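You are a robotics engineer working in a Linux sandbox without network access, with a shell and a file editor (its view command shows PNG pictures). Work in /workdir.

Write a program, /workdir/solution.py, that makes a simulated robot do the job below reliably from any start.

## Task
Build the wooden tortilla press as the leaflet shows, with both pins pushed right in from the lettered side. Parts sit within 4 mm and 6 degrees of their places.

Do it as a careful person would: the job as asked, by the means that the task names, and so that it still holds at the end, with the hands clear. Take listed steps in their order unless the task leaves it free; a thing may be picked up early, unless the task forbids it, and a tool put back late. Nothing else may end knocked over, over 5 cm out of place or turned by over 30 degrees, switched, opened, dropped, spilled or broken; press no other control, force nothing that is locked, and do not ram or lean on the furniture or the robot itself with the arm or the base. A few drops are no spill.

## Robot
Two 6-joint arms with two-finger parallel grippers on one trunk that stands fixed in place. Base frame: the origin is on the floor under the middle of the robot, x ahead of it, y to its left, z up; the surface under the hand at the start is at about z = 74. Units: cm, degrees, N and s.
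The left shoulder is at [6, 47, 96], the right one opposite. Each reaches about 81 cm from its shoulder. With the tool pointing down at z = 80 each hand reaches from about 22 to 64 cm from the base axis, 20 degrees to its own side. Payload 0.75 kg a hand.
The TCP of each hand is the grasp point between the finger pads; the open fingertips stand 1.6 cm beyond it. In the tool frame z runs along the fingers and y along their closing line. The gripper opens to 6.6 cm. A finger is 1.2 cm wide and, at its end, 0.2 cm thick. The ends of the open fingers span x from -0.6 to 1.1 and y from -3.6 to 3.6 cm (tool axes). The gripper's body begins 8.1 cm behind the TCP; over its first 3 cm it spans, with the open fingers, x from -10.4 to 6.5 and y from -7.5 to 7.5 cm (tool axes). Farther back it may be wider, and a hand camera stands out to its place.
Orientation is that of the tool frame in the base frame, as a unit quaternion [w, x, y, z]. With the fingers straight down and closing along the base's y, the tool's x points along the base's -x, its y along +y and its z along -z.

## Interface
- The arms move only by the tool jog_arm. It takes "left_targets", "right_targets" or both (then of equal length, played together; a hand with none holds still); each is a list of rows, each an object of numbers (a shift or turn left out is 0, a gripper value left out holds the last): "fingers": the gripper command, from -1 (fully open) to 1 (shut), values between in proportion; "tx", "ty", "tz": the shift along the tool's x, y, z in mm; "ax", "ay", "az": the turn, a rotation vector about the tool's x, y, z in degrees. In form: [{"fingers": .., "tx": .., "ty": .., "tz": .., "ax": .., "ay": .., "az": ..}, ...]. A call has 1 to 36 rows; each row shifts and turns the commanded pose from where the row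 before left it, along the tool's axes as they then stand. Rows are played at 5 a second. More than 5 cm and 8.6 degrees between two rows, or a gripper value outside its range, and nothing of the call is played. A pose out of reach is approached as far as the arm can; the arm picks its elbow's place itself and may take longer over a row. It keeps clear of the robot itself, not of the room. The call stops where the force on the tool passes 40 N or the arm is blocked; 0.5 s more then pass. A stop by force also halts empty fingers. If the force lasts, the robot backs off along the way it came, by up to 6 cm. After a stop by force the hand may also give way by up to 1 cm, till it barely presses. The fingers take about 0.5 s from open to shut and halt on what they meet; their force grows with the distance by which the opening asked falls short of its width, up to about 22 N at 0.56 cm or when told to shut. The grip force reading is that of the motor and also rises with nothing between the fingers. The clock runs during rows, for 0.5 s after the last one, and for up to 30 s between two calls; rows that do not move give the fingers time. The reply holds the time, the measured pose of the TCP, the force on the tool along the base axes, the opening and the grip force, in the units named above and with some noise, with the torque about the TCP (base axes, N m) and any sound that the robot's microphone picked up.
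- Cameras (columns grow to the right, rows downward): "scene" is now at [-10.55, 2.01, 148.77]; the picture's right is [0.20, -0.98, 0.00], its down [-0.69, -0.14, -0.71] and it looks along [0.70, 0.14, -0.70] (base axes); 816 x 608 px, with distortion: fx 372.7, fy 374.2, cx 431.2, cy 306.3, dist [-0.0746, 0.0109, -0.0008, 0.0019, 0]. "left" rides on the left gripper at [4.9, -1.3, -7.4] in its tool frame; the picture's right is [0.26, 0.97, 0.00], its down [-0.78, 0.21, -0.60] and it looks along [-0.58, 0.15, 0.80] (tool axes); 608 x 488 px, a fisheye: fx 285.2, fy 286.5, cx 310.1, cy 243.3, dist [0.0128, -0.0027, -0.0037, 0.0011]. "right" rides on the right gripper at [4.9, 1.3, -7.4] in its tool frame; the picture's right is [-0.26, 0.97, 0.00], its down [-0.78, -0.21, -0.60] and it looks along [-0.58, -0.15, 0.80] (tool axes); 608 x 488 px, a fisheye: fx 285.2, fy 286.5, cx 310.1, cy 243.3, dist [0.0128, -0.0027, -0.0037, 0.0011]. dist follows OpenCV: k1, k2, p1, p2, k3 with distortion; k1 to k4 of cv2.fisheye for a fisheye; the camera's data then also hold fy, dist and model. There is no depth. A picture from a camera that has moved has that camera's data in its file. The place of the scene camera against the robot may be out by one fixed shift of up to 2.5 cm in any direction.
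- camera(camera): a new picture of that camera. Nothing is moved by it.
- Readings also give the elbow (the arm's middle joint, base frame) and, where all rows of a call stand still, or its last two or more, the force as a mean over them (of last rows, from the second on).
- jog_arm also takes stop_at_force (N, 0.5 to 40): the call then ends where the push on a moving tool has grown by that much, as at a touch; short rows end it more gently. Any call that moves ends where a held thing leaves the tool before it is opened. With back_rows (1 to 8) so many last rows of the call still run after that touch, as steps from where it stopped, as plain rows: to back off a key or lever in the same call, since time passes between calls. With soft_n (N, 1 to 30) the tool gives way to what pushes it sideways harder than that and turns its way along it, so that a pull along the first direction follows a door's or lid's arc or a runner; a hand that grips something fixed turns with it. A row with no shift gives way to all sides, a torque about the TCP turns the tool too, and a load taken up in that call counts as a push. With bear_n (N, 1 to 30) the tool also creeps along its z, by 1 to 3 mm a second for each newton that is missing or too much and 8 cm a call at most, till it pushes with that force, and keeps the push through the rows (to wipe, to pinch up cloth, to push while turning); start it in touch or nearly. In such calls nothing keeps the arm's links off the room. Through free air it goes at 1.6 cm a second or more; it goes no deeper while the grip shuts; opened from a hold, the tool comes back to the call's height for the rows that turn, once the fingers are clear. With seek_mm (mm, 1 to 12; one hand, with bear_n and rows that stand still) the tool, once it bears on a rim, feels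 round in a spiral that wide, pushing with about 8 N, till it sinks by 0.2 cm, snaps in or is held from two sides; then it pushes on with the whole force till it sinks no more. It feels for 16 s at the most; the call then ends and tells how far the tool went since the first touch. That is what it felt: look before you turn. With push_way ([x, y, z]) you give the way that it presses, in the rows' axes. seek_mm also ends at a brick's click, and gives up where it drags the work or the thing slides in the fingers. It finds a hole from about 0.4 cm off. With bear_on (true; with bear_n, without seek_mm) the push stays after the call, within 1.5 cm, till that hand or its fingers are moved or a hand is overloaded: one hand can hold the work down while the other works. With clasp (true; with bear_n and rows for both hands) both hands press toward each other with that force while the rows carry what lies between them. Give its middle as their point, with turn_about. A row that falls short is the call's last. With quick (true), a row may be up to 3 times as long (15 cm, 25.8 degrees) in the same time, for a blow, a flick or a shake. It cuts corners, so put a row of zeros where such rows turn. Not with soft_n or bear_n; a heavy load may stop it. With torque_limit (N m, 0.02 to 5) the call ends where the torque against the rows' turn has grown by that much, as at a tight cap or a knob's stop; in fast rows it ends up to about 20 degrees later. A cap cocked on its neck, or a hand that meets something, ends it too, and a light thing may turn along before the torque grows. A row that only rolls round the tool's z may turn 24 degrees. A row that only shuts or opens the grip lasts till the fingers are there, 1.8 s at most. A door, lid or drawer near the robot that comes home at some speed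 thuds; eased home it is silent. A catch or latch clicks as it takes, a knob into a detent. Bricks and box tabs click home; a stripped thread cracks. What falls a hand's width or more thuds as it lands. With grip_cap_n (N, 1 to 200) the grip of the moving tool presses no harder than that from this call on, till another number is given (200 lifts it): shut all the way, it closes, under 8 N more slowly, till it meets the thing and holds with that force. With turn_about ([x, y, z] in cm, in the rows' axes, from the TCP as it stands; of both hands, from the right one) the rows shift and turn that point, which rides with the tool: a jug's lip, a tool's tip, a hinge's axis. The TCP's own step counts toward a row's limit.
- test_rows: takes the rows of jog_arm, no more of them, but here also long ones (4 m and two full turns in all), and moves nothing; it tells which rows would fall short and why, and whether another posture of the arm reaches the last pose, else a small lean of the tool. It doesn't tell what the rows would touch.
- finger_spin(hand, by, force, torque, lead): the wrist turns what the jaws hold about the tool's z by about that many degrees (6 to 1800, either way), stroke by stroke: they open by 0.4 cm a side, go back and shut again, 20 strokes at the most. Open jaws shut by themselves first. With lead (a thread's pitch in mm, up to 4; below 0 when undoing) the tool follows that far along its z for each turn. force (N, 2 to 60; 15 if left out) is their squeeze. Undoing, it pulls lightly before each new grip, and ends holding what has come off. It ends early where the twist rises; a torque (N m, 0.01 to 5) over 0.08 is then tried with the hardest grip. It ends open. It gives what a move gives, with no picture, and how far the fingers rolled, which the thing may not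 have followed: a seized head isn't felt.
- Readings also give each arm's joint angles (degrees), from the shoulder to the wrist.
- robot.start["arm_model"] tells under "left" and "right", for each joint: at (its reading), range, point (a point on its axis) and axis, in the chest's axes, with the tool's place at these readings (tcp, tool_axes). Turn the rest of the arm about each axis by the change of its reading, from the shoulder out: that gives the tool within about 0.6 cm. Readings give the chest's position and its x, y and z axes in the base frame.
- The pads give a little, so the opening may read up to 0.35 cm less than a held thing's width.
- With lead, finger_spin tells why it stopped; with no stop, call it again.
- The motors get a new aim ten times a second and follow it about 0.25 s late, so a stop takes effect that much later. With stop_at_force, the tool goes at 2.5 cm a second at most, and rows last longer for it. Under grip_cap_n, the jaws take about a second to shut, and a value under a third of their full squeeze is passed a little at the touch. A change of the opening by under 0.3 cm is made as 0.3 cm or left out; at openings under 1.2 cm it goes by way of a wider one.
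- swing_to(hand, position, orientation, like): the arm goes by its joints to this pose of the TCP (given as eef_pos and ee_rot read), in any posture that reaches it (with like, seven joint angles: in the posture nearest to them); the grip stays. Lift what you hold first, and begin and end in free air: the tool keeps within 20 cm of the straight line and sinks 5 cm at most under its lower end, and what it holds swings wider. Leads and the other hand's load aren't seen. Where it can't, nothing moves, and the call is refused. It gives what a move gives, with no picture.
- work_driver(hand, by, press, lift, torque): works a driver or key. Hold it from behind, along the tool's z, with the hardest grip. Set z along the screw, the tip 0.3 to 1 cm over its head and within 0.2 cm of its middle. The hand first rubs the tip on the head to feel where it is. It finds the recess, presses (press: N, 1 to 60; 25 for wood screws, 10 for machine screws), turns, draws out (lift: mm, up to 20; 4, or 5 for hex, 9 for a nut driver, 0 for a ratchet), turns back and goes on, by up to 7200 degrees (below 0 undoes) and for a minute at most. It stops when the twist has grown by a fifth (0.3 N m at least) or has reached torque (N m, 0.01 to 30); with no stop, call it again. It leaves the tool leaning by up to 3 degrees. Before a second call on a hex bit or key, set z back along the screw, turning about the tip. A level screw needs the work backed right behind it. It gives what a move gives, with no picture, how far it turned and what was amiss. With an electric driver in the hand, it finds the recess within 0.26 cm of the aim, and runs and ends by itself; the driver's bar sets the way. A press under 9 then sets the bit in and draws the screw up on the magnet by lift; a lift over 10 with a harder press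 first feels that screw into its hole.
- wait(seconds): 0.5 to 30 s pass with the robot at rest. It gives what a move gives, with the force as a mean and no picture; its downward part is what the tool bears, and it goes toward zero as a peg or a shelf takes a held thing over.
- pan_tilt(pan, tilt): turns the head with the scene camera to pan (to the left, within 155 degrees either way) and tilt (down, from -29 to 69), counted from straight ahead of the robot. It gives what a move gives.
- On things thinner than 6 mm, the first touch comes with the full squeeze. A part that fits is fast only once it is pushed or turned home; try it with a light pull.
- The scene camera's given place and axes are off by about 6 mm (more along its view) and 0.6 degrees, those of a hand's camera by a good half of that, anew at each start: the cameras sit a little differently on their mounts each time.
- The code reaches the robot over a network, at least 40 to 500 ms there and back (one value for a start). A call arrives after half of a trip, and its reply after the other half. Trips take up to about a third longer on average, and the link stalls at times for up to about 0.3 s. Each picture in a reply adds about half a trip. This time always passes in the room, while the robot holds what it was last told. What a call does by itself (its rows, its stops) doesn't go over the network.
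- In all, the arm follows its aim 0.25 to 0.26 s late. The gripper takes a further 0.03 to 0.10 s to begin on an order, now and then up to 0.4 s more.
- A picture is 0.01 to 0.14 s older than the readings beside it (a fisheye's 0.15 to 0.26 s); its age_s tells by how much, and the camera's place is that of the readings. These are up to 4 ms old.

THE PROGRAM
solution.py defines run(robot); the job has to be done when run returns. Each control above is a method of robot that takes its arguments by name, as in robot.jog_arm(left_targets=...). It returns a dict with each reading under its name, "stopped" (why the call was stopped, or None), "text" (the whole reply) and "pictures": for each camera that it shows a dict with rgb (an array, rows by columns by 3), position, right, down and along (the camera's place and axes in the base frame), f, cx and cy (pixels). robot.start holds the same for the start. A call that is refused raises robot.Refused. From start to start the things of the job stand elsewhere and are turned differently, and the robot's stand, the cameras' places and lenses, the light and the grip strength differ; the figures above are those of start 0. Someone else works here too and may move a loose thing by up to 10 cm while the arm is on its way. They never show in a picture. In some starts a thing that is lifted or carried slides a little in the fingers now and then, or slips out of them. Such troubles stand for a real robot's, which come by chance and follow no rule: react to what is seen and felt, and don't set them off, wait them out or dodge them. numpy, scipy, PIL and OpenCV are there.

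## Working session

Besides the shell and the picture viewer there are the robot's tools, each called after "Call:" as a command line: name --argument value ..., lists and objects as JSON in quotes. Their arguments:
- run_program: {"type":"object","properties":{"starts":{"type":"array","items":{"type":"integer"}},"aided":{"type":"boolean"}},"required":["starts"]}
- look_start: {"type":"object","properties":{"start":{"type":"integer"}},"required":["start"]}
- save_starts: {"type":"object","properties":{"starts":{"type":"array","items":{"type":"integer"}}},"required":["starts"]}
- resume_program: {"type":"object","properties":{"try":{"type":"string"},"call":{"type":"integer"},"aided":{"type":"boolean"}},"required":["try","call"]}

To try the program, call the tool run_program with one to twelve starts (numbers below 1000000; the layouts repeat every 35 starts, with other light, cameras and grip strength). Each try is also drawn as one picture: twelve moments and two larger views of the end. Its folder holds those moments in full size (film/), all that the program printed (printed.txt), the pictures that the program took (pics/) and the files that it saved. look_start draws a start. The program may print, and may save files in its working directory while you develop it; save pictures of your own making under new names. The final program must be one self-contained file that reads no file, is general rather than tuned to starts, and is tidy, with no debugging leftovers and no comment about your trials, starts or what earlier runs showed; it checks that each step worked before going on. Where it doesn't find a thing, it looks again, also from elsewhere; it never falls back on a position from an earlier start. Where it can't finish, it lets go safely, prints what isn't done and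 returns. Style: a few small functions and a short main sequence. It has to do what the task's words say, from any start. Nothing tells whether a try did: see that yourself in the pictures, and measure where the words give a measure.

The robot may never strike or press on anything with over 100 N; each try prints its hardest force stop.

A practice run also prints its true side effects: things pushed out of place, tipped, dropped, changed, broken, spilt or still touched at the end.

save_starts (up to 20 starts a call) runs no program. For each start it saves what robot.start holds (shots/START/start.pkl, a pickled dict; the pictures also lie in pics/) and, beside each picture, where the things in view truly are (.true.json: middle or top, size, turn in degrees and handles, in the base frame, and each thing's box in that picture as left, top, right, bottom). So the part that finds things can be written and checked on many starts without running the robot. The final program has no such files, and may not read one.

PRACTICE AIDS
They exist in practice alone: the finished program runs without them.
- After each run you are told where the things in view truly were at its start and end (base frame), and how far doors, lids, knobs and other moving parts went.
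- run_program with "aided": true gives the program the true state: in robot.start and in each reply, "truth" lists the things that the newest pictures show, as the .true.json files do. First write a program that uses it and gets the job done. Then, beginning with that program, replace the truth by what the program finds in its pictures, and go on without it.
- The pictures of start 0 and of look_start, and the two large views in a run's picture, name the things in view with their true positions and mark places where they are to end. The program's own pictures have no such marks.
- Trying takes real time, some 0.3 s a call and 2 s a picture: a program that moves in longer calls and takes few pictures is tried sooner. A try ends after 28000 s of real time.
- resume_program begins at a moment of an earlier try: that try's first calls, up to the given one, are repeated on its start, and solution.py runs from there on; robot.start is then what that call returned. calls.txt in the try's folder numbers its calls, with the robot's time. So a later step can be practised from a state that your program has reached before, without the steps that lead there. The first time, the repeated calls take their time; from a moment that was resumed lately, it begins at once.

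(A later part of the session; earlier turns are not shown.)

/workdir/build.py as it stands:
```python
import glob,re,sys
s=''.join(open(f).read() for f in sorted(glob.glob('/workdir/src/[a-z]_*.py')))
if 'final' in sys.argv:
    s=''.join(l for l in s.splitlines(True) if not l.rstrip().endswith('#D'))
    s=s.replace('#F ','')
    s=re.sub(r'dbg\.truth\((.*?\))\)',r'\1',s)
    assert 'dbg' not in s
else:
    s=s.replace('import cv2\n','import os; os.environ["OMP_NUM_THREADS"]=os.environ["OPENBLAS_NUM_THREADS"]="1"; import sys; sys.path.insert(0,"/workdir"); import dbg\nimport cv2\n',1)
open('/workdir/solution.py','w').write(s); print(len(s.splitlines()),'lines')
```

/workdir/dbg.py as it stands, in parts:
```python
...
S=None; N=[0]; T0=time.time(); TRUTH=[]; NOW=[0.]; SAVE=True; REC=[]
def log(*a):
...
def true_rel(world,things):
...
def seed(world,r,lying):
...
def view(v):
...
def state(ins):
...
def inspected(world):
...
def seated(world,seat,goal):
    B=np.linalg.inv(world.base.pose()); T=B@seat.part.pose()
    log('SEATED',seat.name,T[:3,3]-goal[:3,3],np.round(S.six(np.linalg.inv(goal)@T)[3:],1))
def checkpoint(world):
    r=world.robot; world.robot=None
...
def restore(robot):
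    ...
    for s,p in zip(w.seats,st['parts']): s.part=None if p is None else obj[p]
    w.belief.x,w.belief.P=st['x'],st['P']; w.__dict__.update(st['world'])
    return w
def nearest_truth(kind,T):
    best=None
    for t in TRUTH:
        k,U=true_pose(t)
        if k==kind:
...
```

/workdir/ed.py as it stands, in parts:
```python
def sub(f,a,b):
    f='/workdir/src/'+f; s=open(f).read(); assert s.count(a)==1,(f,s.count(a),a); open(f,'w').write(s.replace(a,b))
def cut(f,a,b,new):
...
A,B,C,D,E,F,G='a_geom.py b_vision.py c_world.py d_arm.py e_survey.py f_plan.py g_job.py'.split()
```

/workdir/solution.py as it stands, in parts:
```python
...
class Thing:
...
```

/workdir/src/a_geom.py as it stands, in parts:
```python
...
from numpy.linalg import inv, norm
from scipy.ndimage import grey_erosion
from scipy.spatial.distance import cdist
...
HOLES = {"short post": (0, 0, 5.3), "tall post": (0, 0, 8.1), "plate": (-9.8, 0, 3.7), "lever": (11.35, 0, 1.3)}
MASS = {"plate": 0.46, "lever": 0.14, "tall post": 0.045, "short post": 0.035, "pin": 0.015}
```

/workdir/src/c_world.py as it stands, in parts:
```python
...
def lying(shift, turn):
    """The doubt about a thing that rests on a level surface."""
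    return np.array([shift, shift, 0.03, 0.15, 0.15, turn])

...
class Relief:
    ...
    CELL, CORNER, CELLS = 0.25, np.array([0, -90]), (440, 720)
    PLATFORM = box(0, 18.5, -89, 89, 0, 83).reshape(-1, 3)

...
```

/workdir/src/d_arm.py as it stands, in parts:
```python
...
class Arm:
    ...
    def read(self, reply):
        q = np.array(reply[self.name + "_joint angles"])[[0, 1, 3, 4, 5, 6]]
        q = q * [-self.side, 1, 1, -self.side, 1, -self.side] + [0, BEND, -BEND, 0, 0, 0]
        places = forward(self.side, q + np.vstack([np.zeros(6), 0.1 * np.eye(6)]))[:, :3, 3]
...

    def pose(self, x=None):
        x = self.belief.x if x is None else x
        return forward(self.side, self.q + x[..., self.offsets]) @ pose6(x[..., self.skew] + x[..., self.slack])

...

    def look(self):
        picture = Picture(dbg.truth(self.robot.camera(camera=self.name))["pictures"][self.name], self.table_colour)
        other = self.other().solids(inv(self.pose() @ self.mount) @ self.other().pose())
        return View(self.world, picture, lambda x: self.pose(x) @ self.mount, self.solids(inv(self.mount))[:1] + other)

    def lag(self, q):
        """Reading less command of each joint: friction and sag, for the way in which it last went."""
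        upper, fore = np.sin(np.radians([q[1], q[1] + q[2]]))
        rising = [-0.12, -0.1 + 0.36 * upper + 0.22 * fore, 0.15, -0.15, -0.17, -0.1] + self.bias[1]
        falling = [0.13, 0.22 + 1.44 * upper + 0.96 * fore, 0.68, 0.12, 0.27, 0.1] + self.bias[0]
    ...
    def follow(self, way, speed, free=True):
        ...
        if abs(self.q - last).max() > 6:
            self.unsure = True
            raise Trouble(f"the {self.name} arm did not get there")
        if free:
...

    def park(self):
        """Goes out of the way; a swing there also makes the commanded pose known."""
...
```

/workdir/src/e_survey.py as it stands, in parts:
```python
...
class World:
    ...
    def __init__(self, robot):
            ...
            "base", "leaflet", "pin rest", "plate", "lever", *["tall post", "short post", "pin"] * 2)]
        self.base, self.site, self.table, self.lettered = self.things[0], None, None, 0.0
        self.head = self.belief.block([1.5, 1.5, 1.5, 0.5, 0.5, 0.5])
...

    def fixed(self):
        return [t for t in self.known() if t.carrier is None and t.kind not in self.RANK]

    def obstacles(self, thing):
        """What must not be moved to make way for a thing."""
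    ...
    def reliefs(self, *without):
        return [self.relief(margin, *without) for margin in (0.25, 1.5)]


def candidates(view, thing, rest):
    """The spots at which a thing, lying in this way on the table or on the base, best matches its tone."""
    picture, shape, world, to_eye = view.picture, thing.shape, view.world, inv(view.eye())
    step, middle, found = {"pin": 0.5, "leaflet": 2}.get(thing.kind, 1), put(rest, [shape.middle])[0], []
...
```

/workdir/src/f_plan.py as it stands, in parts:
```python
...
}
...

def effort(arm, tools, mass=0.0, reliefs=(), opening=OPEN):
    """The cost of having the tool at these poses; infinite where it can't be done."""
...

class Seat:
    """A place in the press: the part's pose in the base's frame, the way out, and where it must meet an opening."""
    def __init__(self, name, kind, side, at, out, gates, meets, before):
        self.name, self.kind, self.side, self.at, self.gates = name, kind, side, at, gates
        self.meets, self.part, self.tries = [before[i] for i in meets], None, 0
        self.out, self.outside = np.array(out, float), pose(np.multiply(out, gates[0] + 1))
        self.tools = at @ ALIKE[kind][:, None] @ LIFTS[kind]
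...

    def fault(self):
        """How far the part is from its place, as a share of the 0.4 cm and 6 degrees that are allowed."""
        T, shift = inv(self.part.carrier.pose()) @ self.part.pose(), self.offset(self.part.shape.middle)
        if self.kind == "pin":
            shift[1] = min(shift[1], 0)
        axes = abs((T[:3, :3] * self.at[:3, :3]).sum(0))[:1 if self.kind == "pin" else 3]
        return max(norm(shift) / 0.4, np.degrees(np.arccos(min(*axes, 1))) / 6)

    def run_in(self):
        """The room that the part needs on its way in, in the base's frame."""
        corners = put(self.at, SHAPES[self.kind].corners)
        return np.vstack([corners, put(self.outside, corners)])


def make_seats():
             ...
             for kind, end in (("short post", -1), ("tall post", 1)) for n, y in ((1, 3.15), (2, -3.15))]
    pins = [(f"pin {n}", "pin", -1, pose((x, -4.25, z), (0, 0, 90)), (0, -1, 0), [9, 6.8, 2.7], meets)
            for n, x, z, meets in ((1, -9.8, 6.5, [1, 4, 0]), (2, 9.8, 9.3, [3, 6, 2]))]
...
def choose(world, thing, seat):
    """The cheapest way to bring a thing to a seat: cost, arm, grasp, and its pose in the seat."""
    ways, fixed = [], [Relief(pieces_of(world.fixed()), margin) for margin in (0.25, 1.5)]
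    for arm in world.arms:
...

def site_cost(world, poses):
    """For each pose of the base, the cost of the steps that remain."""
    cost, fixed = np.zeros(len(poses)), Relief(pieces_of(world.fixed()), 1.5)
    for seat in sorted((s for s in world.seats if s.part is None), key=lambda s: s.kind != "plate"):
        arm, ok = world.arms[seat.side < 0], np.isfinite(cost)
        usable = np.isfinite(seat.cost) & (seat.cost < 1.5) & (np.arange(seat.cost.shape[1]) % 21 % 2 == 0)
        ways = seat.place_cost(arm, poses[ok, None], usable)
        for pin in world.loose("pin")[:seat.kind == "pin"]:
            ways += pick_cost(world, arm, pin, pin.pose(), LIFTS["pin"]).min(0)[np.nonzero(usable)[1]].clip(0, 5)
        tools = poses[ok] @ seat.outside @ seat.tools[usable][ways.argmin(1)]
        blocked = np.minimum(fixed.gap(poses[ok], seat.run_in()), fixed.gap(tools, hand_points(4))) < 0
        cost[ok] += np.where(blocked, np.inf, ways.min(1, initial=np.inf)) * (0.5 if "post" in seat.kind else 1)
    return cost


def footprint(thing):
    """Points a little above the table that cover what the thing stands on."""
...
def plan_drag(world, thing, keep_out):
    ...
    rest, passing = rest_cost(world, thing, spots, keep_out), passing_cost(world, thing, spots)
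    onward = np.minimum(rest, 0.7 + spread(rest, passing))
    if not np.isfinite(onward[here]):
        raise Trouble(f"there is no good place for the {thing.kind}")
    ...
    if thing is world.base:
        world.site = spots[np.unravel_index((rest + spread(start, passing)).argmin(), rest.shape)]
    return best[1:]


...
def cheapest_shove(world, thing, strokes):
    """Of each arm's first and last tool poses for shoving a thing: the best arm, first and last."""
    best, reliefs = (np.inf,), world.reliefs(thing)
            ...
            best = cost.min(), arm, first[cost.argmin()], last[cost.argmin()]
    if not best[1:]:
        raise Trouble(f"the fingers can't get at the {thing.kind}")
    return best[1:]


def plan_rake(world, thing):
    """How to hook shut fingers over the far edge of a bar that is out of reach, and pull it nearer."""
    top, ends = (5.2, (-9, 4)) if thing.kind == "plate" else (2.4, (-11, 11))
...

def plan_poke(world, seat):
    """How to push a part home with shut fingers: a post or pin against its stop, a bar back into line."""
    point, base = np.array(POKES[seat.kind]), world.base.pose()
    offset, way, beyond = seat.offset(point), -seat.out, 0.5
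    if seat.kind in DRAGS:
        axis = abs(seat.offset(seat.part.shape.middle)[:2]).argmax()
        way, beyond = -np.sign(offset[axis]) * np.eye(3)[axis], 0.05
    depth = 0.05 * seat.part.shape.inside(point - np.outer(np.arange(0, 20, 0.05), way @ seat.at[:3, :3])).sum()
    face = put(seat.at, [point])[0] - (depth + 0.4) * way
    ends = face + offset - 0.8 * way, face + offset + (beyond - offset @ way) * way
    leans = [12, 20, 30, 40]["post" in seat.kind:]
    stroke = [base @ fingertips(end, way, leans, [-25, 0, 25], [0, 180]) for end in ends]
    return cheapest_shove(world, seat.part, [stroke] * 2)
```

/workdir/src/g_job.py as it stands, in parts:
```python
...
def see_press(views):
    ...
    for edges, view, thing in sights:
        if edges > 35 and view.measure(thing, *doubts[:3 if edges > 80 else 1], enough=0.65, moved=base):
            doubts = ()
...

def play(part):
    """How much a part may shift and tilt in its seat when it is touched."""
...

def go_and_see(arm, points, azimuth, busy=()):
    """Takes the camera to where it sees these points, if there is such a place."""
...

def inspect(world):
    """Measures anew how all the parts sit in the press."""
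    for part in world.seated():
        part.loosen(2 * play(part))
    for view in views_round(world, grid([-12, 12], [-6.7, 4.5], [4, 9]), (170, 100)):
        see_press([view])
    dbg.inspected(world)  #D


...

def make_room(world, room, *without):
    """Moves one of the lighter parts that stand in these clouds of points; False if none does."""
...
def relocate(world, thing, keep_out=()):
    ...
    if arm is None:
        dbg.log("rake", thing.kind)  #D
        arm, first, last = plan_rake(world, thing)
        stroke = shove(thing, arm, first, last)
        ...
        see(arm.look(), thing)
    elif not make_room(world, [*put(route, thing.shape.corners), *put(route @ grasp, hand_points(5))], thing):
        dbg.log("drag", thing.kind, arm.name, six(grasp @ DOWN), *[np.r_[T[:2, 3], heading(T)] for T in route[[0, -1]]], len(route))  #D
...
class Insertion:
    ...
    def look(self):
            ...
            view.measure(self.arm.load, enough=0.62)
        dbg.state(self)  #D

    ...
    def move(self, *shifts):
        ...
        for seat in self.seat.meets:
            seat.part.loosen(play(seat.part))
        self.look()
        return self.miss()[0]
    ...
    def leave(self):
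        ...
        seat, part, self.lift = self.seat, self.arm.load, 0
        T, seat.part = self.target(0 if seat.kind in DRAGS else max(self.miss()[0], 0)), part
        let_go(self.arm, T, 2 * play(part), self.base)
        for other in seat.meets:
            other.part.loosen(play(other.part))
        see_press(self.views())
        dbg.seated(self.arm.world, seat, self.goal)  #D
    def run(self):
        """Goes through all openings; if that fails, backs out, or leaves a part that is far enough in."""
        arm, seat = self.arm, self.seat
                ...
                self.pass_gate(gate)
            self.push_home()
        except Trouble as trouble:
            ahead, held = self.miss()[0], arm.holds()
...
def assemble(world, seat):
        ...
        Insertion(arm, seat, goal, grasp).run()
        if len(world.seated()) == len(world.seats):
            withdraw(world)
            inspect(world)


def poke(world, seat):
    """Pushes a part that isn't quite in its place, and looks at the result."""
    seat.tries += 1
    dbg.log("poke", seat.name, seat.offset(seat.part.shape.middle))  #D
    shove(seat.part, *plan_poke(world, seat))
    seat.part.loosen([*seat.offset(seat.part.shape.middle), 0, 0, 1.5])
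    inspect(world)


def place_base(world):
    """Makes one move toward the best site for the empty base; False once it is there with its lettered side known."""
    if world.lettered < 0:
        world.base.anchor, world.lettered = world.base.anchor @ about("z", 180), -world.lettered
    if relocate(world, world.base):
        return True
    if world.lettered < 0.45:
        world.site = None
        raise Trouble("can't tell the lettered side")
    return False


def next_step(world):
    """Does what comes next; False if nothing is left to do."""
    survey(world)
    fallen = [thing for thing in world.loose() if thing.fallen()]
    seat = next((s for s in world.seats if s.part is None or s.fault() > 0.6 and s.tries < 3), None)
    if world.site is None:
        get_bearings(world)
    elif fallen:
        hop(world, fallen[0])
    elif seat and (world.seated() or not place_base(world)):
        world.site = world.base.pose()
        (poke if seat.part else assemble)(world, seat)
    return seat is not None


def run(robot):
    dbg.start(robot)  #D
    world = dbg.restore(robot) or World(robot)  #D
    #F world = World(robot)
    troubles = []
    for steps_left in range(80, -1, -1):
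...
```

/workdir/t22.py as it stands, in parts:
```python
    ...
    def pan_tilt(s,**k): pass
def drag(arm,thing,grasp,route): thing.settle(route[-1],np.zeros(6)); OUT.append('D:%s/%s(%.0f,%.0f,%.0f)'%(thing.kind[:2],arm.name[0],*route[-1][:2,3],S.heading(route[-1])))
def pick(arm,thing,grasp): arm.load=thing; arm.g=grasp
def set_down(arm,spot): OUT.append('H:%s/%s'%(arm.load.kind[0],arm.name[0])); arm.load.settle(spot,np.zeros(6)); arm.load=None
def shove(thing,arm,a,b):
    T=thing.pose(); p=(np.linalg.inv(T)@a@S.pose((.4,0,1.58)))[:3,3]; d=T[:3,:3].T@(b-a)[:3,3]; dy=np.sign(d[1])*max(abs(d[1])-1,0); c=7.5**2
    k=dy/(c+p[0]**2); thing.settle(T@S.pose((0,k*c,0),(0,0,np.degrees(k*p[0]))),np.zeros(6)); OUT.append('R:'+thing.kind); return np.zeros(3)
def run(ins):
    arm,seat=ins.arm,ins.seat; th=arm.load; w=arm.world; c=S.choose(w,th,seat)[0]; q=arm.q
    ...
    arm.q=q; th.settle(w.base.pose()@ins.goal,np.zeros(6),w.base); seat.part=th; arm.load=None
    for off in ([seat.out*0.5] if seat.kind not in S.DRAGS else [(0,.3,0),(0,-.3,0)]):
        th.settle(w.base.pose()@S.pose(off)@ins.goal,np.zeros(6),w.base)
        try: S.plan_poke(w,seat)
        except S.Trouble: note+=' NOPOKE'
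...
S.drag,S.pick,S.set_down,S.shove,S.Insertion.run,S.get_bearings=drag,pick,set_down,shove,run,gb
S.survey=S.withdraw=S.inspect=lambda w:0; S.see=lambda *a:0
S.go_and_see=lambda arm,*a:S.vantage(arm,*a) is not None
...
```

```bash
cd /workdir && cat > t52.py <<'EOF'
import t22, solution as S, numpy as np, sys
from solution import *
w=world=t22.make(int(sys.argv[1]))
xs=np.arange(32,51,1.); ys=np.arange(-6,15,2.)
def show(rows): 
    for r in zip(*rows): print('   '.join(r))
def chars(a): return [''.join(r) for r in a.reshape(len(xs),-1).T]
for yaw in -105,-90,-75:
    poses=S.on_table(*S.grid(xs,ys).T,yaw); fixed=Relief(pieces_of(world.fixed()), 1.5); out=[]
    points,hard=footprint(w.base),pieces_of(w.obstacles(w.base))
    out.append(chars(np.where(~stands_safely(w,w.base,poses),'e',np.where(covers(poses,points,hard,1),'c','.'))))
    for seat in w.seats:
        arm=world.arms[seat.side<0]
        usable = np.isfinite(seat.cost) & (seat.cost < 1.5) & (np.arange(seat.cost.shape[1]) % 21 % 2 == 0)
        ways = seat.place_cost(arm, poses[:, None], usable)
        for pin in world.loose("pin")[:seat.kind == "pin"]:
            ways += pick_cost(world, arm, pin, pin.pose(), LIFTS["pin"]).min(0)[np.nonzero(usable)[1]].clip(0, 5)
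        tools = poses @ seat.outside @ seat.tools[usable][ways.argmin(1)]
        c=ways.min(1)
        out.append(chars(np.where(~np.isfinite(c),'#',np.where(fixed.gap(poses, seat.run_in())<0,'R',np.where(fixed.gap(tools, hand_points(4))<0,'H',np.char.mod('%d',np.minimum(c*2,9).astype(int)))))))
    print(yaw,'stand',[s.name for s in w.seats]); show(out)
EOF
python3 t52.py 15 2>&1 | grep -v Warn
```

```text
-105 stand ['short post 1', 'short post 2', 'tall post 1', 'tall post 2', 'plate', 'pin 1', 'lever', 'pin 2']
eee....cccccccccccc   0000000000011224###   0000000000000000000   0000000000RRRRRRRRR   00000000000000000RR   22334##############   RRHH111111111111111   0000000000000000000   RRRRRRRH11111111111
eee.....ccccccccccc   00000000000001123##   0000000000000000000   00000000000RRRRRRRR   00000000000000000RR   11222334###########   RRHH1H1111111111112   0000000000000000000   RRRRRRRH11111111111
eee......cccccccccc   000000000000001123#   0000000000000000000   00000000000RRRRRRRR   000000000000000000R   001112233R#########   RRHHHH1111111112222   1000000000000000000   RRRRRRRH11111111111
eee......cccccccccc   0000000000000000123   0000000000000000000   000000000000RRRRRRR   0000000000000000000   000011122334#######   RRHHHH11HHH22223345   0000000000000000000   RRRRRRRH11111111111
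eee.......cc.cc....   0000000000000000012   0000000000000000000   0000000000000RRRRRR   0000000000000000000   00000001112334#####   RRHHHHHHHHH23446###   1000000000000000001   RRRRRRRH11111111111
eee................   0000000000000000001   0000000000000000000   0000000000000RRRRRR   0000000000000000000   000000000111233####   RRHHHHHHHHHH#######   1100000000000000111   RRRRRRRH11111111111
eee................   0000000000000000000   0000000000000000000   0000000000000000000   0000000000000000000   00000000000112234##   RRHHHHH############   1111000000000011122   RRRRRRRH11111111111
eee................   0000000000000000000   0000000000000000000   0000000000000000000   0000000000000000000   000000000000111233#   RR#################   2111111000111112234   RRRRRRRH11111111111
eee................   0000000000000000000   0000000000000000000   0000000000000000000   0000000000000000000   0000000000000011223   ###################   222111111111122346#   RRRRRRRH11111111111
eee................   0000000000000000000   0000000000000000000   0000000000000000000   0000000000000000000   0000000000000000112   ###################   2221111111223457###   RRRRRRRH11111111111
eee................   0000000000000000000   0000000000000000000   0000000000000000011   0000000000000000000   0000000000000000011   ###################   32222222234569#####   RRRRRRRH11111111111
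-90 stand ['short post 1', 'short post 2', 'tall post 1', 'tall post 2', 'plate', 'pin 1', 'lever', 'pin 2']
e...ccccccccccccccc   0000000000000000001   0000000000000000000   0000000RRRRRRRRRRRR   0000000000000RRRRRR   12223RRR###########   RRRRRH1111111111111   0000000000000000000   RRRRR11111111111111
e....cccccccccccccc   0000000000000000000   0000000000000000000   000000RRRRRRRRRRRRR   0000000000000RRRRRR   011122RRRR#########   RRRRRH1111111111111   0000000000000000000   RRRRR11111111111111
e....cccccccccccccc   0000000000000000000   0000000000000000000   0000000RRRRRRRRRRRR   00000000000000RRRRR   000011122233#######   RRRRRHH111111111112   0000000000000000000   RRRRR11111111111111
e.....cc.cccccccccc   0000000000000000000   0000000000000000000   000000000RRRRRRRRRR   000000000000000RRRR   00000001112233#####   RRRRRHH111111112222   0000000000000000001   RRRRR11111111111111
e..................   0000000000000000000   0000000000000000000   000000000RRRRRRRRRR   000000000000000RRRR   0000000001112234###   RRRRRHH11HHH2222223   0000000000000000111   RRRRR11111111111111
e..................   0000000000000000000   0000000000000000000   000000000RRRRRRRRRR   0000000000000000RRR   000000000001112234#   RRRRRHHHHHHHH22344#   0000000000000011123   RRRRR11111111111111
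e..................   0000000000000000000   0000000000000000000   0000000000000000000   0000000000000000000   0000000000000112233   RRRRRHHHHHHHH45####   0000000000001112246   RRRRR11111111111111
e..................   0000000000000000000   0000000000000000000   0000000000000000011   0000000000000000000   0000000000000001122   RRRRRHHHHH#########   00000000011112246##   RRRRR11111111111111
e..................   0000000000000000000   0000000000000000000   0000000000000001112   0000000000000000000   0000000000000000112   RRRRR##############   000000011122346####   RRRRR11111111111111
e..................   0000000000000000000   0000000000000000000   0000000000000011123   0000000000000000000   0000000000000000011   ###################   0001111122347######   RRRRR11111111111111
e..................   0000000000000000000   0000000000000000000   0000000000001112335   0000000000000000001   0000000000000000000   ###################   11111223469########   RRRRR11111111111111
-75 stand ['short post 1', 'short post 2', 'tall post 1', 'tall post 2', 'plate', 'pin 1', 'lever', 'pin 2']
eeecccccccccccccccc   0000000000000000000   0000000000000000000   00RRRRRRRRRRRRRRRRR   0000000000RRRRRRRRR   22223RRR4##########   RRRRRRRHH1111111111   0000000000000000000   RRH1111111111111111
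eeecccccccccccccccc   0000000000000000000   0000000000000000000   000RRRRRRRRRRRRRRRR   000000000RRRRRRRRRR   111112223344#######   RRRRRRRHH1111111111   0000000000000000001   RRH1111111111111111
eee...ccccccccccccc   0000000000000000000   0000000000000000000   000000RRRRRRRRRRRRR   000000000RRRRRRRRRR   11111111122334#####   RRRRRRRH11111111111   0000000000000000012   RRH1111111111111111
eee..........cccccc   0000000000000000000   0000000000000000000   00000RRRRRRRRRRRRRR   000000000000RRRRRRR   1110000111122334###   RRRRRRRH11111111111   0000000000000001123   RRH1111111111111111
eee................   0000000000000000000   0000000000000000000   00000RRRRRRRRRRRRRR   00000000000RRRRRRRR   100000000011122234#   RRRRRRRH11111111222   0000000000000112247   RRH1111111111111111
eee................   0000000000000000000   0000000000000000000   000000000RR00R1235#   000000000000RRRRRRR   0000000000000112233   RRRRRRRHH1112222333   00000000000112236##   RRH1111111111111111
eee................   0000000000000000000   0000000000000000000   00000000000011235##   0000000000000000000   0000000000000011122   RRRRRRRHHHH22233334   000000000112235####   RRH1111111111111111
eee................   0000000000000000000   0000000000000000000   0000000000011246###   0000000000000000001   0000000000000000111   RRRRRRRHHHHHH344###   0000000112235######   RRH1111111111111111
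eee................   0000000000000000000   0000000000000000000   00000000011234#####   0000000000000000012   0000000000000000001   RRRRRRRHHHHH#######   00001112245########   RRH1111111111111111
eee................   0000000000000000000   0000000000000000000   0000000112245######   0000000000000001123   0000000000000000000   RRRRRRRH###########   111122346##########   RRH1111111111111111
eee................   0000000000000000000   0000000000000000000   00000111234########   0000000000000112345   0000000000000000000   RR#################   1223469############   RRH1111111111111111
```

```bash
cd /workdir && cp -r src src_021 && cat > e1.py <<'EOF'
from ed import *
# things on the table keep their height; seated parts stay near their seats
sub(C,"return np.array([shift, shift, 0.03, 0.15, 0.15, turn])","return np.array([shift, shift, 0.003, 0.02, 0.02, turn])")
sub(A,'MASS = {"plate"','''PLAY = {"short post": (0.12, 0.08, 0.03, 1, 0.5, 1.2), "tall post": (0.12, 0.08, 0.03, 1, 0.5, 1.2),
        "plate": (0.12, 0.1, 0.01, 0.05, 0.05, 1), "lever": (0.15, 0.15, 0.01, 0.05, 0.05, 1.2),
        "pin": (0.1, 0.2, 0.05, 0.6, 0.6, 0.6)}
MASS = {"plate"''')
sub(C,'''    def pose(self, x=None):
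        x = self.belief.x if x is None else x
        T = self.pivot''','''    def jog(self):
        """Allows for a touch, which may shift a part within the play of its seat."""
        self.belief.fade(self.block, PLAY[self.kind], 0.8)

    def pose(self, x=None):
        x = self.belief.x if x is None else x
        T = self.pivot''')
sub(C,"PLATFORM = box(0, 18.5,","PLATFORM = box(0, 19,")
cut(G,"def play(part):","def go_and_see","")
sub(G,"            seat.part.loosen(play(seat.part))\n","            seat.part.jog()\n")
sub(G,"            other.part.loosen(play(other.part))\n","            other.part.jog()\n")
cut(G,"def inspect(world):","    for view in views_round(world, grid([-12, 12], [-6.7","""def inspect(world):
    \"\"\"Measures anew how all the parts sit in the press.\"\"\"
    for part in world.seated():
        part.loosen(PLAY[part.kind])
""")
sub(G,"    dbg.inspected(world)  #D\n","    world.inspected = True\n    dbg.inspected(world)  #D\n")
sub(G,"if edges > 35 and view.measure","if edges > 25 and view.measure")
# arm: a swing makes the commanded pose known again
sub(D,'''        q = np.array(reply[self.name + "_joint angles"])[[0, 1, 3, 4, 5, 6]]
''','''        self.posture = list(map(float, reply[self.name + "_joint angles"]))
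        q = np.delete(self.posture, 2)
''')
sub(D,'''            self.unsure = True
            raise Trouble(f"the {self.name} arm did not get there")''','''            self.aim = (self.q - self.lag(self.q)).clip(*LIMITS)
            self.swing()
            raise Trouble(f"the {self.name} arm did not get there")''')
cut(D,"    def park(self):",None,'''    def swing(self):
        """Swings to the aim, near as it is, so that the commanded pose is known for certain."""
        aim = forward(self.side, self.aim)
        turn = np.roll(Rotation.from_matrix(aim[:3, :3]).as_quat(), 1)
        self.read(self.robot.swing_to(hand=self.name, position=aim[:3, 3].tolist(), orientation=turn.tolist(),
                                      like=self.posture))
        self.bias[:], self.unsure = 0, False

    def park(self):
        """Goes out of the way."""
        T = pose((30, 55 * self.side, 105)) @ DOWN
        if norm(self.pose()[:3, 3] - T[:3, 3]) > 4:
            self.travel(T)
        if self.unsure:
            self.swing()
''')
# sites
sub(E,'''self.base, self.site, self.table, self.lettered = self.things[0], None, None, 0.0''','''self.base, self.site, self.table, self.lettered, self.inspected = self.things[0], None, None, 0.0, False''')
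sub(E,'''    def fixed(self):
        return [t for t in self.known() if t.carrier is None and t.kind not in self.RANK]

''','')
sub(E,'''        return [self.relief(margin, *without) for margin in (0.25, 1.5)]
''','''        return [self.relief(margin, *without) for margin in (0.25, 1.5)]

    def fixed_reliefs(self):
        """The reliefs of the things that are never cleared away."""
        return self.reliefs(*self.loose(), *self.seated())
''')
cut(F,"def effort(","class Seat:",'''def crowding(poses, points, reliefs):
    """A cost for bringing points near to things, which is infinite where they touch."""
    return sum(np.where(relief.gap(poses, points) < 0.1, cost, 0) for relief, cost in zip(reliefs, (np.inf, 0.5)))


def effort(arm, tools, mass=0.0, reliefs=(), opening=OPEN):
    """The cost of having the tool at these poses; infinite where it can't be done."""
    slant = 1 + tools[..., 2, 2]
    cost = strain(arm.joints(tools), mass) + 3 * slant ** 2 + 0.5 * slant
    cost[np.isfinite(cost)] += crowding(tools[np.isfinite(cost)], hand_points(opening), reliefs)
    return cost


''')
sub(F,"pose(np.multiply(out, gates[0] + 1))","pose(np.multiply(out, gates[0] + 1.6))")
sub(F,"ways, fixed = [], [Relief(pieces_of(world.fixed()), margin) for margin in (0.25, 1.5)]","ways, fixed = [], world.fixed_reliefs()")
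cut(F,"def site_cost(","def footprint",'''def site_cost(world, poses):
    """For each pose of the base, the cost of the steps that remain."""
    seats, fixed = [seat for seat in world.seats if seat.part is None], world.fixed_reliefs()
    cost = np.max([crowding(poses, seat.run_in(), fixed) for seat in seats], 0)
    for seat in sorted(seats, key=lambda s: s.kind != "plate"):
        arm, ok = world.arms[seat.side < 0], np.isfinite(cost)
        usable = (seat.cost < 1.5) & (np.arange(seat.cost.shape[1]) % 21 % 2 == 0)
        ways = seat.place_cost(arm, poses[ok, None], usable, fixed[:seat.kind == "pin"])
        for pin in world.loose("pin")[:seat.kind == "pin"]:
            ways += pick_cost(world, arm, pin, pin.pose(), LIFTS["pin"]).min(0)[np.nonzero(usable)[1]].clip(0, 5)
        cost[ok] += ways.min(1, initial=np.inf) * (0.5 if "post" in seat.kind else 1)
    return cost


''')
sub(F,'''    onward = np.minimum(rest, 0.7 + spread(rest, passing))
''','''    safe = np.maximum(rest, uniform_filter(np.minimum(rest, rest.min() + 2), 3))
    onward = np.minimum(safe, 0.7 + spread(safe, passing))
''')
sub(F,"np.unravel_index((rest + spread(start, passing)).argmin(), rest.shape)","np.unravel_index((safe + spread(start, passing)).argmin(), rest.shape)")
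sub(A,"from scipy.ndimage import grey_erosion","from scipy.ndimage import grey_erosion, uniform_filter")
EOF
python3 e1.py && python3 build.py && time python3 t51.py 15
```

```text
1720 lines
[('leaflet', array([73.,  0.]), 0), ('pin rest', array([ 51., -19.]), -110), ('pin', array([ 49., -14.]), -20), ('pin', array([ 47., -20.]), -20)] [[ 27 -53]
 [110  73]]
-105
[[inf inf inf inf inf 4.6 inf inf inf inf inf inf inf inf inf]
 [inf inf inf inf inf 4.1 4.3 inf inf inf inf inf inf inf inf]
 [inf inf inf inf inf 3.6 3.8 inf inf inf inf inf inf inf inf]
 [inf inf inf inf inf 3.4 3.6 3.4 inf inf 4.8 inf inf inf inf]
 [inf inf inf inf inf 3.1 3.5 3.9 4.6 inf inf inf inf inf inf]
 [inf inf inf inf inf inf inf inf inf inf inf inf inf inf inf]
 [inf inf inf inf inf inf inf inf inf inf inf inf inf inf inf]
 [inf inf inf inf inf inf inf inf inf inf inf inf inf inf inf]]
-90
[[inf inf inf inf inf inf inf inf inf inf inf inf inf inf inf]
 [inf inf inf inf inf inf inf inf inf inf inf inf inf inf inf]
 [inf inf inf 2.8 inf inf 2.6 inf inf inf inf inf inf inf inf]
 [inf inf inf 2.3 2.2 2.3 2.4 3.1 inf inf inf inf inf inf inf]
 [inf inf inf 2.6 1.7 1.8 1.9 2.5 inf inf inf inf inf inf 5.8]
 [inf inf inf inf 2.2 2.7 2.2 2.5 3.  3.7 inf 4.2 5.2 inf inf]
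 [inf inf inf inf inf inf inf inf inf inf inf inf inf inf inf]
 [inf inf inf inf inf inf inf inf inf inf inf inf inf inf inf]]
-75
[[inf inf inf inf inf inf inf inf inf inf inf inf inf inf inf]
 [inf inf inf inf inf inf inf inf inf inf inf inf inf inf inf]
 [inf inf inf inf inf inf inf inf inf inf inf inf inf inf inf]
 [inf inf inf inf inf inf inf inf inf inf inf inf inf inf inf]
 [inf inf inf inf inf inf 2.4 2.5 2.7 3.  3.5 inf inf inf inf]
 [inf inf inf inf inf inf 2.6 2.4 2.7 3.1 3.7 4.7 6.1 inf inf]
 [inf inf inf inf inf inf 3.3 3.3 3.9 5.1 5.7 inf inf inf inf]
 [inf inf inf inf inf inf inf inf inf inf inf inf inf inf inf]]
-60
[[inf inf inf inf inf inf inf inf inf inf inf inf inf inf inf]
 [inf inf inf inf inf inf inf inf inf inf inf inf inf inf inf]
 [inf inf inf inf inf inf inf inf inf inf inf inf inf inf inf]
 [inf inf inf inf inf inf inf inf inf inf inf inf inf inf inf]
 [inf inf inf inf inf inf inf 5.3 6.4 inf inf inf inf inf inf]
 [inf inf inf inf inf inf inf inf inf inf inf inf inf inf inf]
 [inf inf inf inf inf inf inf inf inf inf inf inf inf inf inf]
 [inf inf inf inf inf inf inf inf inf inf inf inf inf inf inf]]
real	0m1.124s
user	0m0.920s
sys	0m0.146s
```

```bash
cd /workdir && cat > e2.py <<'EOF'
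from ed import *
cut(F,"    def fault(self):","    def run_in",'''    def fault(self):
        """How far the part is from its place, as a share of the 0.4 cm and 6 degrees that are allowed."""
        T = inv(self.part.carrier.pose()) @ self.part.pose()
        axes = abs((T[:3, :3] * self.at[:3, :3]).sum(0))[:1 if self.kind == "pin" else 3]
        return max(norm(self.offset(self.part.shape.middle)) / 0.4, np.degrees(np.arccos(min(*axes, 1))) / 6)

    def wants_push(self):
        """Whether a post or pin stands out, or a bar lies out of line; a small fault is not pursued for ever."""
        shift = self.offset(self.part.shape.middle)
        off = norm(shift[:2]) - 0.05 if self.kind in DRAGS else shift @ self.out + 0.08 * (self.kind == "pin")
        return off > 0.2 and (self.pushes_left > 0 or self.fault() > 2)

''')
sub(F,"self.meets, self.part, self.tries = [before[i] for i in meets], None, 0","self.meets, self.part, self.pushes_left = [before[i] for i in meets], None, 6 if kind == \"pin\" else 4")
sub(F,'''    if not best[1:]:
        raise Trouble(f"the fingers can't get at the {thing.kind}")
    return best[1:]
''','''    return best[1:]
''')
sub(F,'''for shoving a thing: the best arm, first and last."""''','''for shoving a thing: the best arm, first and last, if any."""''')
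cut(F,"def plan_poke(",None,'''def plan_poke(world, seat):
    """How to push a part toward home with shut fingers: a post or pin along its way in, a bar back into line."""
    point, base = np.array(POKES[seat.kind]), world.base.pose()
    offset, way, beyond = seat.offset(point), -seat.out, 0.2 if seat.kind == "pin" else 0.5
    if seat.kind in DRAGS:
        axis = abs(seat.offset(seat.part.shape.middle)[:2]).argmax()
        way, beyond = -np.sign(offset[axis]) * np.eye(3)[axis], 0.05
    depth = 0.05 * seat.part.shape.inside(point - np.outer(np.arange(0, 20, 0.05), way @ seat.at[:3, :3])).sum()
    face = put(seat.at, [point])[0] - (depth + 0.4) * way
    ends = face + offset - 0.8 * way, face + after_poke(seat) + beyond * way
    leans = [12, 20, 30, 40]["post" in seat.kind:]
    stroke = [base @ fingertips(end, way, leans, [-25, 0, 25], [0, 180]) for end in ends]
    return cheapest_shove(world, seat.part, [stroke] * 2)
''')
sub(F,"def plan_poke(",'''def after_poke(seat):
    """The offset that is left after one push, which is kept short in case that the part jams."""
    offset = seat.offset(POKES[seat.kind])
    return offset * (norm(offset) > 3.8) / 2


def plan_poke(''')
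cut(G,"def drag(","def make_room",'''def haul(arm, thing, grasp, poses):
    """Slides a thing that the hand holds through these poses; False if it doesn't follow."""
    arm.slide(*raised(poses @ grasp, 0.15), free=False)
    thing.settle(flat(arm.pose() @ inv(grasp)), lying(0.4, 4), pivot=(*arm.pose()[:2, 3], TABLE))
    see(arm.look(), thing, 0.6)
    slip = six(inv(thing.pose() @ grasp) @ arm.pose())
    dbg.log("  slip", slip, six(inv(poses[-1]) @ thing.pose()))  #D
    return norm(slip[:3]) < 1.5 and norm(slip[3:]) < 12


def drag(arm, thing, grasp, route):
    """Slides a thing along a route, a stretch at a time, and at last by as much as it lags behind."""
    take_hold(arm, thing, grasp)
    steps = six(inv(route[:-1]) @ route[1:])
    route = np.vstack([route[1:-1] @ pose6((steps[1:] - steps[:-1]) / 4), route[-1:]])
    if all(haul(arm, thing, grasp, route[start:start + 4]) for start in range(0, len(route), 4)):
        haul(arm, thing, grasp, route[-1:] @ inv(thing.pose()) @ route[-1])
    arm.slide(thing.pose() @ grasp, free=False)
    release(arm)
    thing.settle(flat(thing.pose()), lying(0.5, 2))
    see(arm.look(), thing)
    dbg.log("  dragged", six(inv(route[-1]) @ thing.pose()))  #D


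def shove(thing, arm, first, last):
    """Pushes a thing with shut fingers, in short taps so that it can right itself in between."""
    reference = thing.carrier or thing
    before = reference.pose()
    arm.other().park()
    arm.grip(OPEN)
    arm.travel(raised(first, 5))
    see(arm.look(), thing)
    arm.grip(0)
    first, last = reference.pose() @ inv(before) @ np.array([first, last])
    arm.reach(raised(first, 2), 0.2)
    arm.reach(first, 0.15, tries=2, free=False)
    taps, back = between(first, last), pose(0.7 * unit((first - last)[:3, 3]))
    for start, end in zip([first, *back @ taps], taps):
        arm.slide(start, end, speed=0.5, free=False)
        dbg.tapped(arm, end, thing)  #D
    arm.slide(back @ last, raised(back @ last, 5), free=False)
    arm.grip(OPEN)


def rake(world, thing):
    """Pulls a bar nearer that can't be gripped where it lies."""
    plan = plan_rake(world, thing)
    if not plan:
        raise Trouble(f"the {thing.kind} is out of reach")
    arm, first, last = plan
    dbg.log("rake", thing.kind)  #D
    shove(thing, arm, first, last)
    thing.settle(pose(0.4 * (last - first)[:3, 3]) @ thing.pose(), lying(2, 15))
    see(arm.look(), thing)


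''')
cut(G,'''        dbg.log("rake", thing.kind)  #D
        arm, first''',"    elif not make_room(world, [*put(route","        rake(world, thing)\n")
cut(G,"    def look(self):\n        views = self.views()","        dbg.state(self)",'''    def look(self):
        """Measures the press and the part. The hand sees a pin end-on, so the watcher judges that one."""
        views, pin = self.views(), self.seat.kind == "pin"
        see_press(views)
        if not any(see_held(view, self.arm) for view in (views[::-1] if pin else views[:1])):
            raise Trouble(f"the {self.seat.kind} is not in the hand as it should be")
        if self.watched and not pin:
            views[1].measure(self.arm.load, enough=0.62)
''')
sub(G,'''        T, seat.part = self.target(0 if seat.kind in DRAGS else max(self.miss()[0], 0)), part
        let_go(self.arm, T, 2 * play(part), self.base)
''','''        ahead, seat.part = 0 if seat.kind in DRAGS else max(self.miss()[0], 0), part
        let_go(self.arm, self.target(ahead), np.multiply(PLAY[part.kind], 1 + min(ahead, 3)), self.base)
''')
sub(G,'''            self.push_home()
        except''','''            if seat.kind != "pin":
                self.push_home()
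        except''')
sub(G,'''        """Goes through all openings; if that fails, backs out, or leaves a part that is far enough in."""''',
'''        """Goes through all openings, or backs out. A pin is left half way, since it jams easily while it is held."""''')
sub(F,"(0, -1, 0), [9, 6.8, 2.7], meets)","(0, -1, 0), [9, 6.7], meets)")
sub(G,'''        if len(world.seated()) == len(world.seats):
            withdraw(world)
            inspect(world)
''','')
cut(G,"def poke(","def place_base",'''def poke(world, seat):
    """Pushes a part that isn't yet in its place, and looks at the result."""
    if seat.pushes_left == 0:
        raise Trouble(f"{seat.name} does not go home")
    seat.pushes_left -= 1
    plan, offset, left = plan_poke(world, seat), seat.offset(POKES[seat.kind]), after_poke(seat)
    dbg.log("poke", seat.name, seat.offset(seat.part.shape.middle), plan and (plan[0].name, six(plan[1] @ DOWN)[3:]))  #D
    if plan:
        world.inspected = False
        shove(seat.part, *plan)
        doubt = np.r_[0.5 * abs(offset - left), 0, 0, 0] + PLAY[seat.kind]
        seat.part.settle(world.base.pose() @ pose(left) @ seat.at, doubt, world.base)
        for other in seat.meets:
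            other.part.jog()
        see_press([plan[0].look()])
        dbg.seated(world, seat, seat.at)  #D


''')
cut(G,"def next_step","def run(",'''def next_step(world):
    """Does what comes next; False if nothing is left to do."""
    survey(world)
    fallen = [thing for thing in world.loose() if thing.fallen()]
    seat = next((seat for seat in world.seats if seat.part is None or seat.wants_push()), None)
    if world.site is None:
        get_bearings(world)
    elif fallen:
        hop(world, fallen[0])
    elif seat and (world.seated() or not place_base(world)):
        world.site = world.base.pose()
        (poke if seat.part else assemble)(world, seat)
    elif not seat and not world.inspected:
        inspect(world)
    else:
        return seat is not None
    return True


''')
s=open('dbg.py').read()
s=s.replace("""    log('SEATED',seat.name,T[:3,3]-goal[:3,3],np.round(S.six(np.linalg.inv(goal)@T)[3:],1))
""","""    log('SEATED',seat.name,T[:3,3]-goal[:3,3],np.round(S.six(np.linalg.inv(goal)@T)[3:],1),'base',np.r_[world.base.pose()[:2,3],S.heading(world.base.pose())])
    if TRUTH: log('    true',true_rel(world,[seat.part]+[s.part for s in seat.meets[:3]]))
def tapped(arm,end,thing):
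    log('    at tap',(arm.pose()-end)[:3,3]@(thing.carrier or thing).pose()[:3,:3],'F',np.round(arm.force))
""")
s=s.replace("""    w.belief.x,w.belief.P=st['x'],st['P']; w.__dict__.update(st['world'])
""","""    w.belief.x,w.belief.P=st['x'],st['P']; w.__dict__.update(st['world'])
    if os.path.exists('/workdir/tmp/reset'):
        w.base.settle(S.flat(w.base.pose()),S.lying(0.3,1))
        for s in w.seats:
            if s.part: s.part.settle(w.base.pose()@s.at,S.PLAY[s.kind],w.base)
""")
open('dbg.py','w').write(s)
EOF
python3 e2.py && python3 build.py && sed -i 's/^def shove(thing,arm,a,b):/def shove(thing,arm,a,b):/; s/        try: S.plan_poke(w,seat)/        if not S.plan_poke(w,seat): note+=" NOPOKE"/; /except S.Trouble: note+=/d; s/for off in (\[seat.out\*0.5\] if/for off in ([seat.out*0.5,seat.out*5.7][:1+(seat.kind=="pin")] if/; s/S.survey=S.withdraw=S.inspect=lambda w:0/S.survey=S.withdraw=lambda w:0; S.inspect=lambda w:setattr(w,"inspected",True)/' t22.py && sed -i 's/thing.settle(T@S.pose((0,k\*c,0),(0,0,np.degrees(k\*p\[0\]))),np.zeros(6)); OUT/thing.settle(S.pose(-0.4*(b-a)[:3,3])@T@S.pose((0,k*c,0),(0,0,np.degrees(k*p[0]))),np.zeros(6)); OUT/' t22.py && touch tmp/reset && time python3 t22.py 15 18
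```

```text
1753 lines
15 27 -53 110 73 41s H:t/r H:t/r H:t/r D:le/r(41,-31,133) D:ba/l(40,4,-85) | 0.0l 0.0l 0.0r 0.0r 0.6l 1.0r 0.2r 0.5r
18 38 -52 110 71 29s H:t/r D:ba/l(48,8,-145) D:ba/r(46,6,-85) H:s/l H:t/r D:pl/l(49,40,-121) D:le/r(59,-41,-125) | 0.0l 0.0l 0.4r 0.3r 1.0l 1.9r 1.7r 0.5r
real	0m41.681s
user	0m50.577s
sys	0m3.328s
```

```bash
cd /workdir && sed -n 1,30p t16.py | cut -c1-220; ls t*.py | tr '\n' ' '; grep -l "def jog_arm" *.py
```

```text
import solution as S, dbg, lib0, numpy as np, os, time, pickle, kin
os.makedirs('tmp/d',exist_ok=True)
class Fake:
    def __init__(s,n):
        s.start=lib0.start(n); s.n=n; s.T={h:S.forward(k,np.array(s.start[h+'_joint angles'])[[0,1,3,4,5,6]]*[-k,1,1,-k,1,-k]+[0,S.BEND,-S.BEND,0,0,0]) for h,k in(('left',1),('right',-1))}; s.rows=0; s.tr=lib0.truth(n)
    def reply(s):
        r=dict(stopped=None,time=s.rows/5,text='')
        for h,k in(('left',1),('right',-1)):
            q=(S.backward(k,s.T[h])-[0,S.BEND,-S.BEND,0,0,0])*[-k,1,1,-k,1,-k]
            r.update({h+'_joint angles':np.insert(q,2,0),h+'_eef_pos':s.T[h][:3,3],h+'_gripper_width':6.6,h+'_contact_force':[0,0,0]})
        return r
    def jog_arm(s,**k):
        (n,rows),=k.items(); h=n[:-8]
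        for r in rows:
            v=np.array([r.get(a,0) for a in('tx','ty','tz','ax','ay','az')])/(10,10,10,1,1,1); assert np.linalg.norm(v[:3])<5 and np.linalg.norm(v[3:])<8.6
            s.T[h]=s.T[h]@S.pose6(v); s.rows+=1
        return s.reply()
    def swing_to(s,hand,position,orientation): return s.reply()
    def camera(s,camera): return dict(truth=s.tr)
if __name__=='__main__':
  dbg.S=S
  for n in(1,5,9,12,16,29,14,32,19,3):
    f=Fake(n); os.chdir('tmp'); open('log.txt','w'); t=time.time(); w=S.World(f); w.survey(); print(n,time.time()-t,f.rows,w.arms[0].pose()[:3,3])
    for seat in S.seats():
        c=S.choose(w,seat)
        if c: c[1].settle(w.base.pose()@c[3],np.zeros(6),w.base)
    print(time.time()-t); print(open('log.txt').read()); os.chdir('..')
t1.py t10.py t11.py t12.py t13.py t14.py t15.py t16.py t17.py t18.py t19.py t2.py t20.py t21.py t22.py t3.py t30.py t31.py t32.py t33.py t34.py t35.py t36.py t37.py t38.py t39.py t4.py t40.py t41.py t42.py t5.py t50.py t51.py t52.py t6.py t7.py t8.py t9.py top.py t16.py
```

```bash
cd /workdir && cat > t53.py <<'EOF'
# dry run of the whole job: perfect kinematics, vision agrees with the belief
import solution as S, dbg, lib0, numpy as np, os, sys, time, t16
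dbg.S=S
class F(t16.Fake):
    width={'left':6.6,'right':6.6}; want=0
    def reply(s):
        r=super().reply(); r.update({h+'_gripper_width':w for h,w in s.width.items()}); return r
    def jog_arm(s,**k):
        (n,rows),=k.items(); s.calls+=1; s.rows+=3
        for r in rows:
            if 'fingers' in r: s.width[n[:-8]]=max((1-r['fingers'])*3.3,s.want)
        return super().jog_arm(**k)
    def swing_to(s,hand,position,orientation,like): return s.reply()
    def camera(s,camera): s.pics+=1; return dict(truth=None,pictures=s.start['pictures'])
    def pan_tilt(s,**k): pass
n=int(sys.argv[1]); f=F(n); f.calls=f.pics=0; os.chdir('tmp'); open('log.txt','w'); dbg.SAVE=False; dbg.view=lambda v:0; dbg.flush=lambda:0
S.Arm.lag=lambda s,q:np.zeros(6)
S.View.measure=lambda *a,**k:True; S.mistaken=lambda *a:False; S.lettering=lambda v:0.3
th=S.take_hold; rel=S.release
def take_hold(arm,thing,grasp): f.want=S.width_in(grasp,thing.kind); th(arm,thing,grasp)
def release(arm): rel(arm); f.want=0
S.take_hold,S.release=take_hold,release
def survey(w):
    if w.table is None:
        w.look(0); dbg.seed(w,dict(truth=f.tr),S.lying); w.things[1].lost and w.things[1].settle(S.on_table(73,0,0),np.zeros(6)); w.table[0,0]=27
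    f.pics+=1
S.survey=survey; t=time.time(); S.run(f); print('sim',f.rows/5,'calls',f.calls,'pics',f.pics,'real',time.time()-t)
EOF
python3 t53.py 15; python3 sl.py tmp 0 9999 top | cut -c1-150
```

```text
 0.0 left mount 0.87 [0.47 0.2 -0.11 -0.06 0.01 0.06]
 0.0 right mount 0.78 [-0.27 -0.26 0.18 0.05 -0. -0.06]Traceback (most recent call last):
  File "/workdir/solution.py", line 1743, in run
    dbg.checkpoint(world)  #D
    ~~~~~~~~~~~~~~^^^^^^^
  File "/workdir/dbg.py", line 101, in checkpoint
    os.makedirs('/workdir/tmp/ck',exist_ok=True); pickle.dump(st,open('/workdir/tmp/ck/%s_%.1f.pkl'%(os.getcwd().split('start')[-1],NOW[0]),'wb')); log('CHECKPOINT')
                                                                 ~~~~^^^^^^^^^^^^^^^^^^^^^^^^^^^^^^^^^^^^^^^^^^^^^^^^^^^^^^^^^^^^^^^^^^^^^^^^^^^^
FileNotFoundError: [Errno 2] No such file or directory: '/workdir/tmp/ck//workdir/tmp_8.4.pkl'

During handling of the above exception, another exception occurred:

Traceback (most recent call last):
  File "/workdir/t53.py", line 27, in <module>
    S.survey=survey; t=time.time(); S.run(f); print('sim',f.rows/5,'calls',f.calls,'pics',f.pics,'real',time.time()-t)
                                    ~~~~~^^^
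  File "/workdir/solution.py", line 1747, in run
    except (Trouble, robot.Refused) as trouble:
                     ^^^^^^^^^^^^^
AttributeError: 'F' object has no attribute 'Refused'
```

```bash
cd /workdir && sed -i 's/^    width={/    Refused=KeyboardInterrupt; width={/; s/dbg.flush=lambda:0/dbg.flush=lambda:0; dbg.checkpoint=lambda w:0/' t53.py && python3 t53.py 15; python3 sl.py tmp 0 9999 top | cut -c1-150
```

```text
The press is built.
sim 735.0 calls 316 pics 181 real 45.51738929748535
 0.0 left mount 0.87 [0.47 0.2 -0.11 -0.06 0.01 0.06]
 0.0 right mount 0.78 [-0.27 -0.26 0.18 0.05 -0. -0.06]
 47.2 hop tall post right 0.25 inf [38. -24.6] [58. -28.6] [-0.4 0. 9. 0. -0. 180. ]
 80.6 hop tall post right 0.25 inf [32.4 -18.1] [32.4 -38.1] [0.4 0. 9. 0. -0. 0. ]
 115.8 hop tall post right 0.23 inf [32.4 -38.1] [48.4 -46.1] [0.4 0. 9. 0. -0. 0. ]
 159.2 drag lever right [-3.6 0. 2. 0. -0. 0. ] [46.7 -7.1 -2. ] [40.7 -31.1 133. ] 13
 198.4 dragged [0. 0. 0. 0. 0. 0.]
 205.2 drag base left [10.21 0. 3.1 -23.49 0. 178.46] [52. 12.2 155. ] [40. 4.2 -85. ] 9
 239.6 dragged [0. 0. 0. 0. 0. 0.]
 246.0 choose short post 1 0.00 left [35.8 40.6 73.95] [-0.4 0. 6.2 0. -0. 180. ] [-9.8 3.15 1.2 -0. -0. -180. ]
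 276.4 SEATED short post 1 [-0. -0. 0.] [0. 0. -0.] base [40. 4.2 -85. ]
 280.8 choose short post 2 0.00 left [43.9 30.9 73.95] [0.4 0. 6.2 0. -0. 0. ] [-9.8 -3.15 1.2 0. 0. 0. ]
 309.8 SEATED short post 2 [-0. -0. 0.] [0. 0. -0.] base [40. 4.2 -85. ]
 314.2 choose tall post 1 0.01 right [58. -28.6 74. ] [0.4 0. 9.03 0. -5. 0. ] [9.8 3.15 1.2 -0. 0. 180. ]
 345.4 SEATED tall post 1 [0. -0. 0.] [0. 0. -0.] base [40. 4.2 -85. ]
 350.4 choose tall post 2 0.00 right [48.4 -46.1 74. ] [0.4 0. 9. 0. -0. 0. ] [9.8 -3.15 1.2 0. 0. 180. ]
 388.0 SEATED tall post 2 [0. -0. 0.] [0. 0. -0.] base [40. 4.2 -85. ]
 393.0 choose plate 0.58 left [53.54 47.66 74. ] [-1.08 0. 4.16 -31.26 0. 177.27] [0. 0. 2.8 -0. -0. 0. ]
 439.4 SEATED plate [-0. -0. -0.] [0. 0. -0.] base [40. 4.2 -85. ]
 450.8 choose pin 1 0.96 right [46.85 -20.45 76.2 ] [-1. 0. 0.73 0. -5. 0. ] [-9.8 -4.25 6.5 23.51 23.51 87.75]
 486.6 SEATED pin 1 [-0. -5.74 0. ] [-0. -0. -0.] base [40. 4.2 -85. ]
 496.8 poke pin 1 [-0. -5.74 0. ] ('left', array([0.52, -11.99, 4.98]))
 518.4 SEATED pin 1 [-0. -2.87 0. ] [0. 0. -0.] base [40. 4.2 -85. ]
 522.8 poke pin 1 [-0. -2.87 0. ] ('left', array([0.52, -11.99, 4.98]))
 544.4 SEATED pin 1 [-0. -0. 0.] [0. 0. -0.] base [40. 4.2 -85. ]
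 548.8 choose lever 0.21 right [40.7 -31.1 74. ] [2.28 0. 1.86 0. 20. 0. ] [-1.55 0. 8. 0. 0. 0. ]
 593.2 SEATED lever [0. -0. 0.] [-0. -0. -0.] base [40. 4.2 -85. ]
 604.4 choose pin 2 0.54 right [48.95 -14.45 76.2 ] [-1. -0.18 0.68 15. -0. -0. ] [9.8 -4.25 9.3 -11.77 -11.77 89.44]
 639.8 SEATED pin 2 [0. -5.73 -0. ] [-0. 0. 0.] base [40. 4.2 -85. ]
 649.6 poke pin 2 [0. -5.73 -0. ] ('right', array([0.52, -11.99, 4.98]))
 671.6 SEATED pin 2 [0. -2.87 -0. ] [0. 0. -0.] base [40. 4.2 -85. ]
 676.4 poke pin 2 [0. -2.87 -0. ] ('right', array([0.52, -11.99, 4.98]))
 698.4 SEATED pin 2 [-0. -0. -0.] [0. 0. -0.] base [40. 4.2 -85. ]
 730.4 INSPECT short1 0.00 short2 0.00 tall1 0.00 tall2 0.00 plate 0.00 pin1 0.00 lever 0.00 pin2 0.00
 735.0 real s 45.80
```

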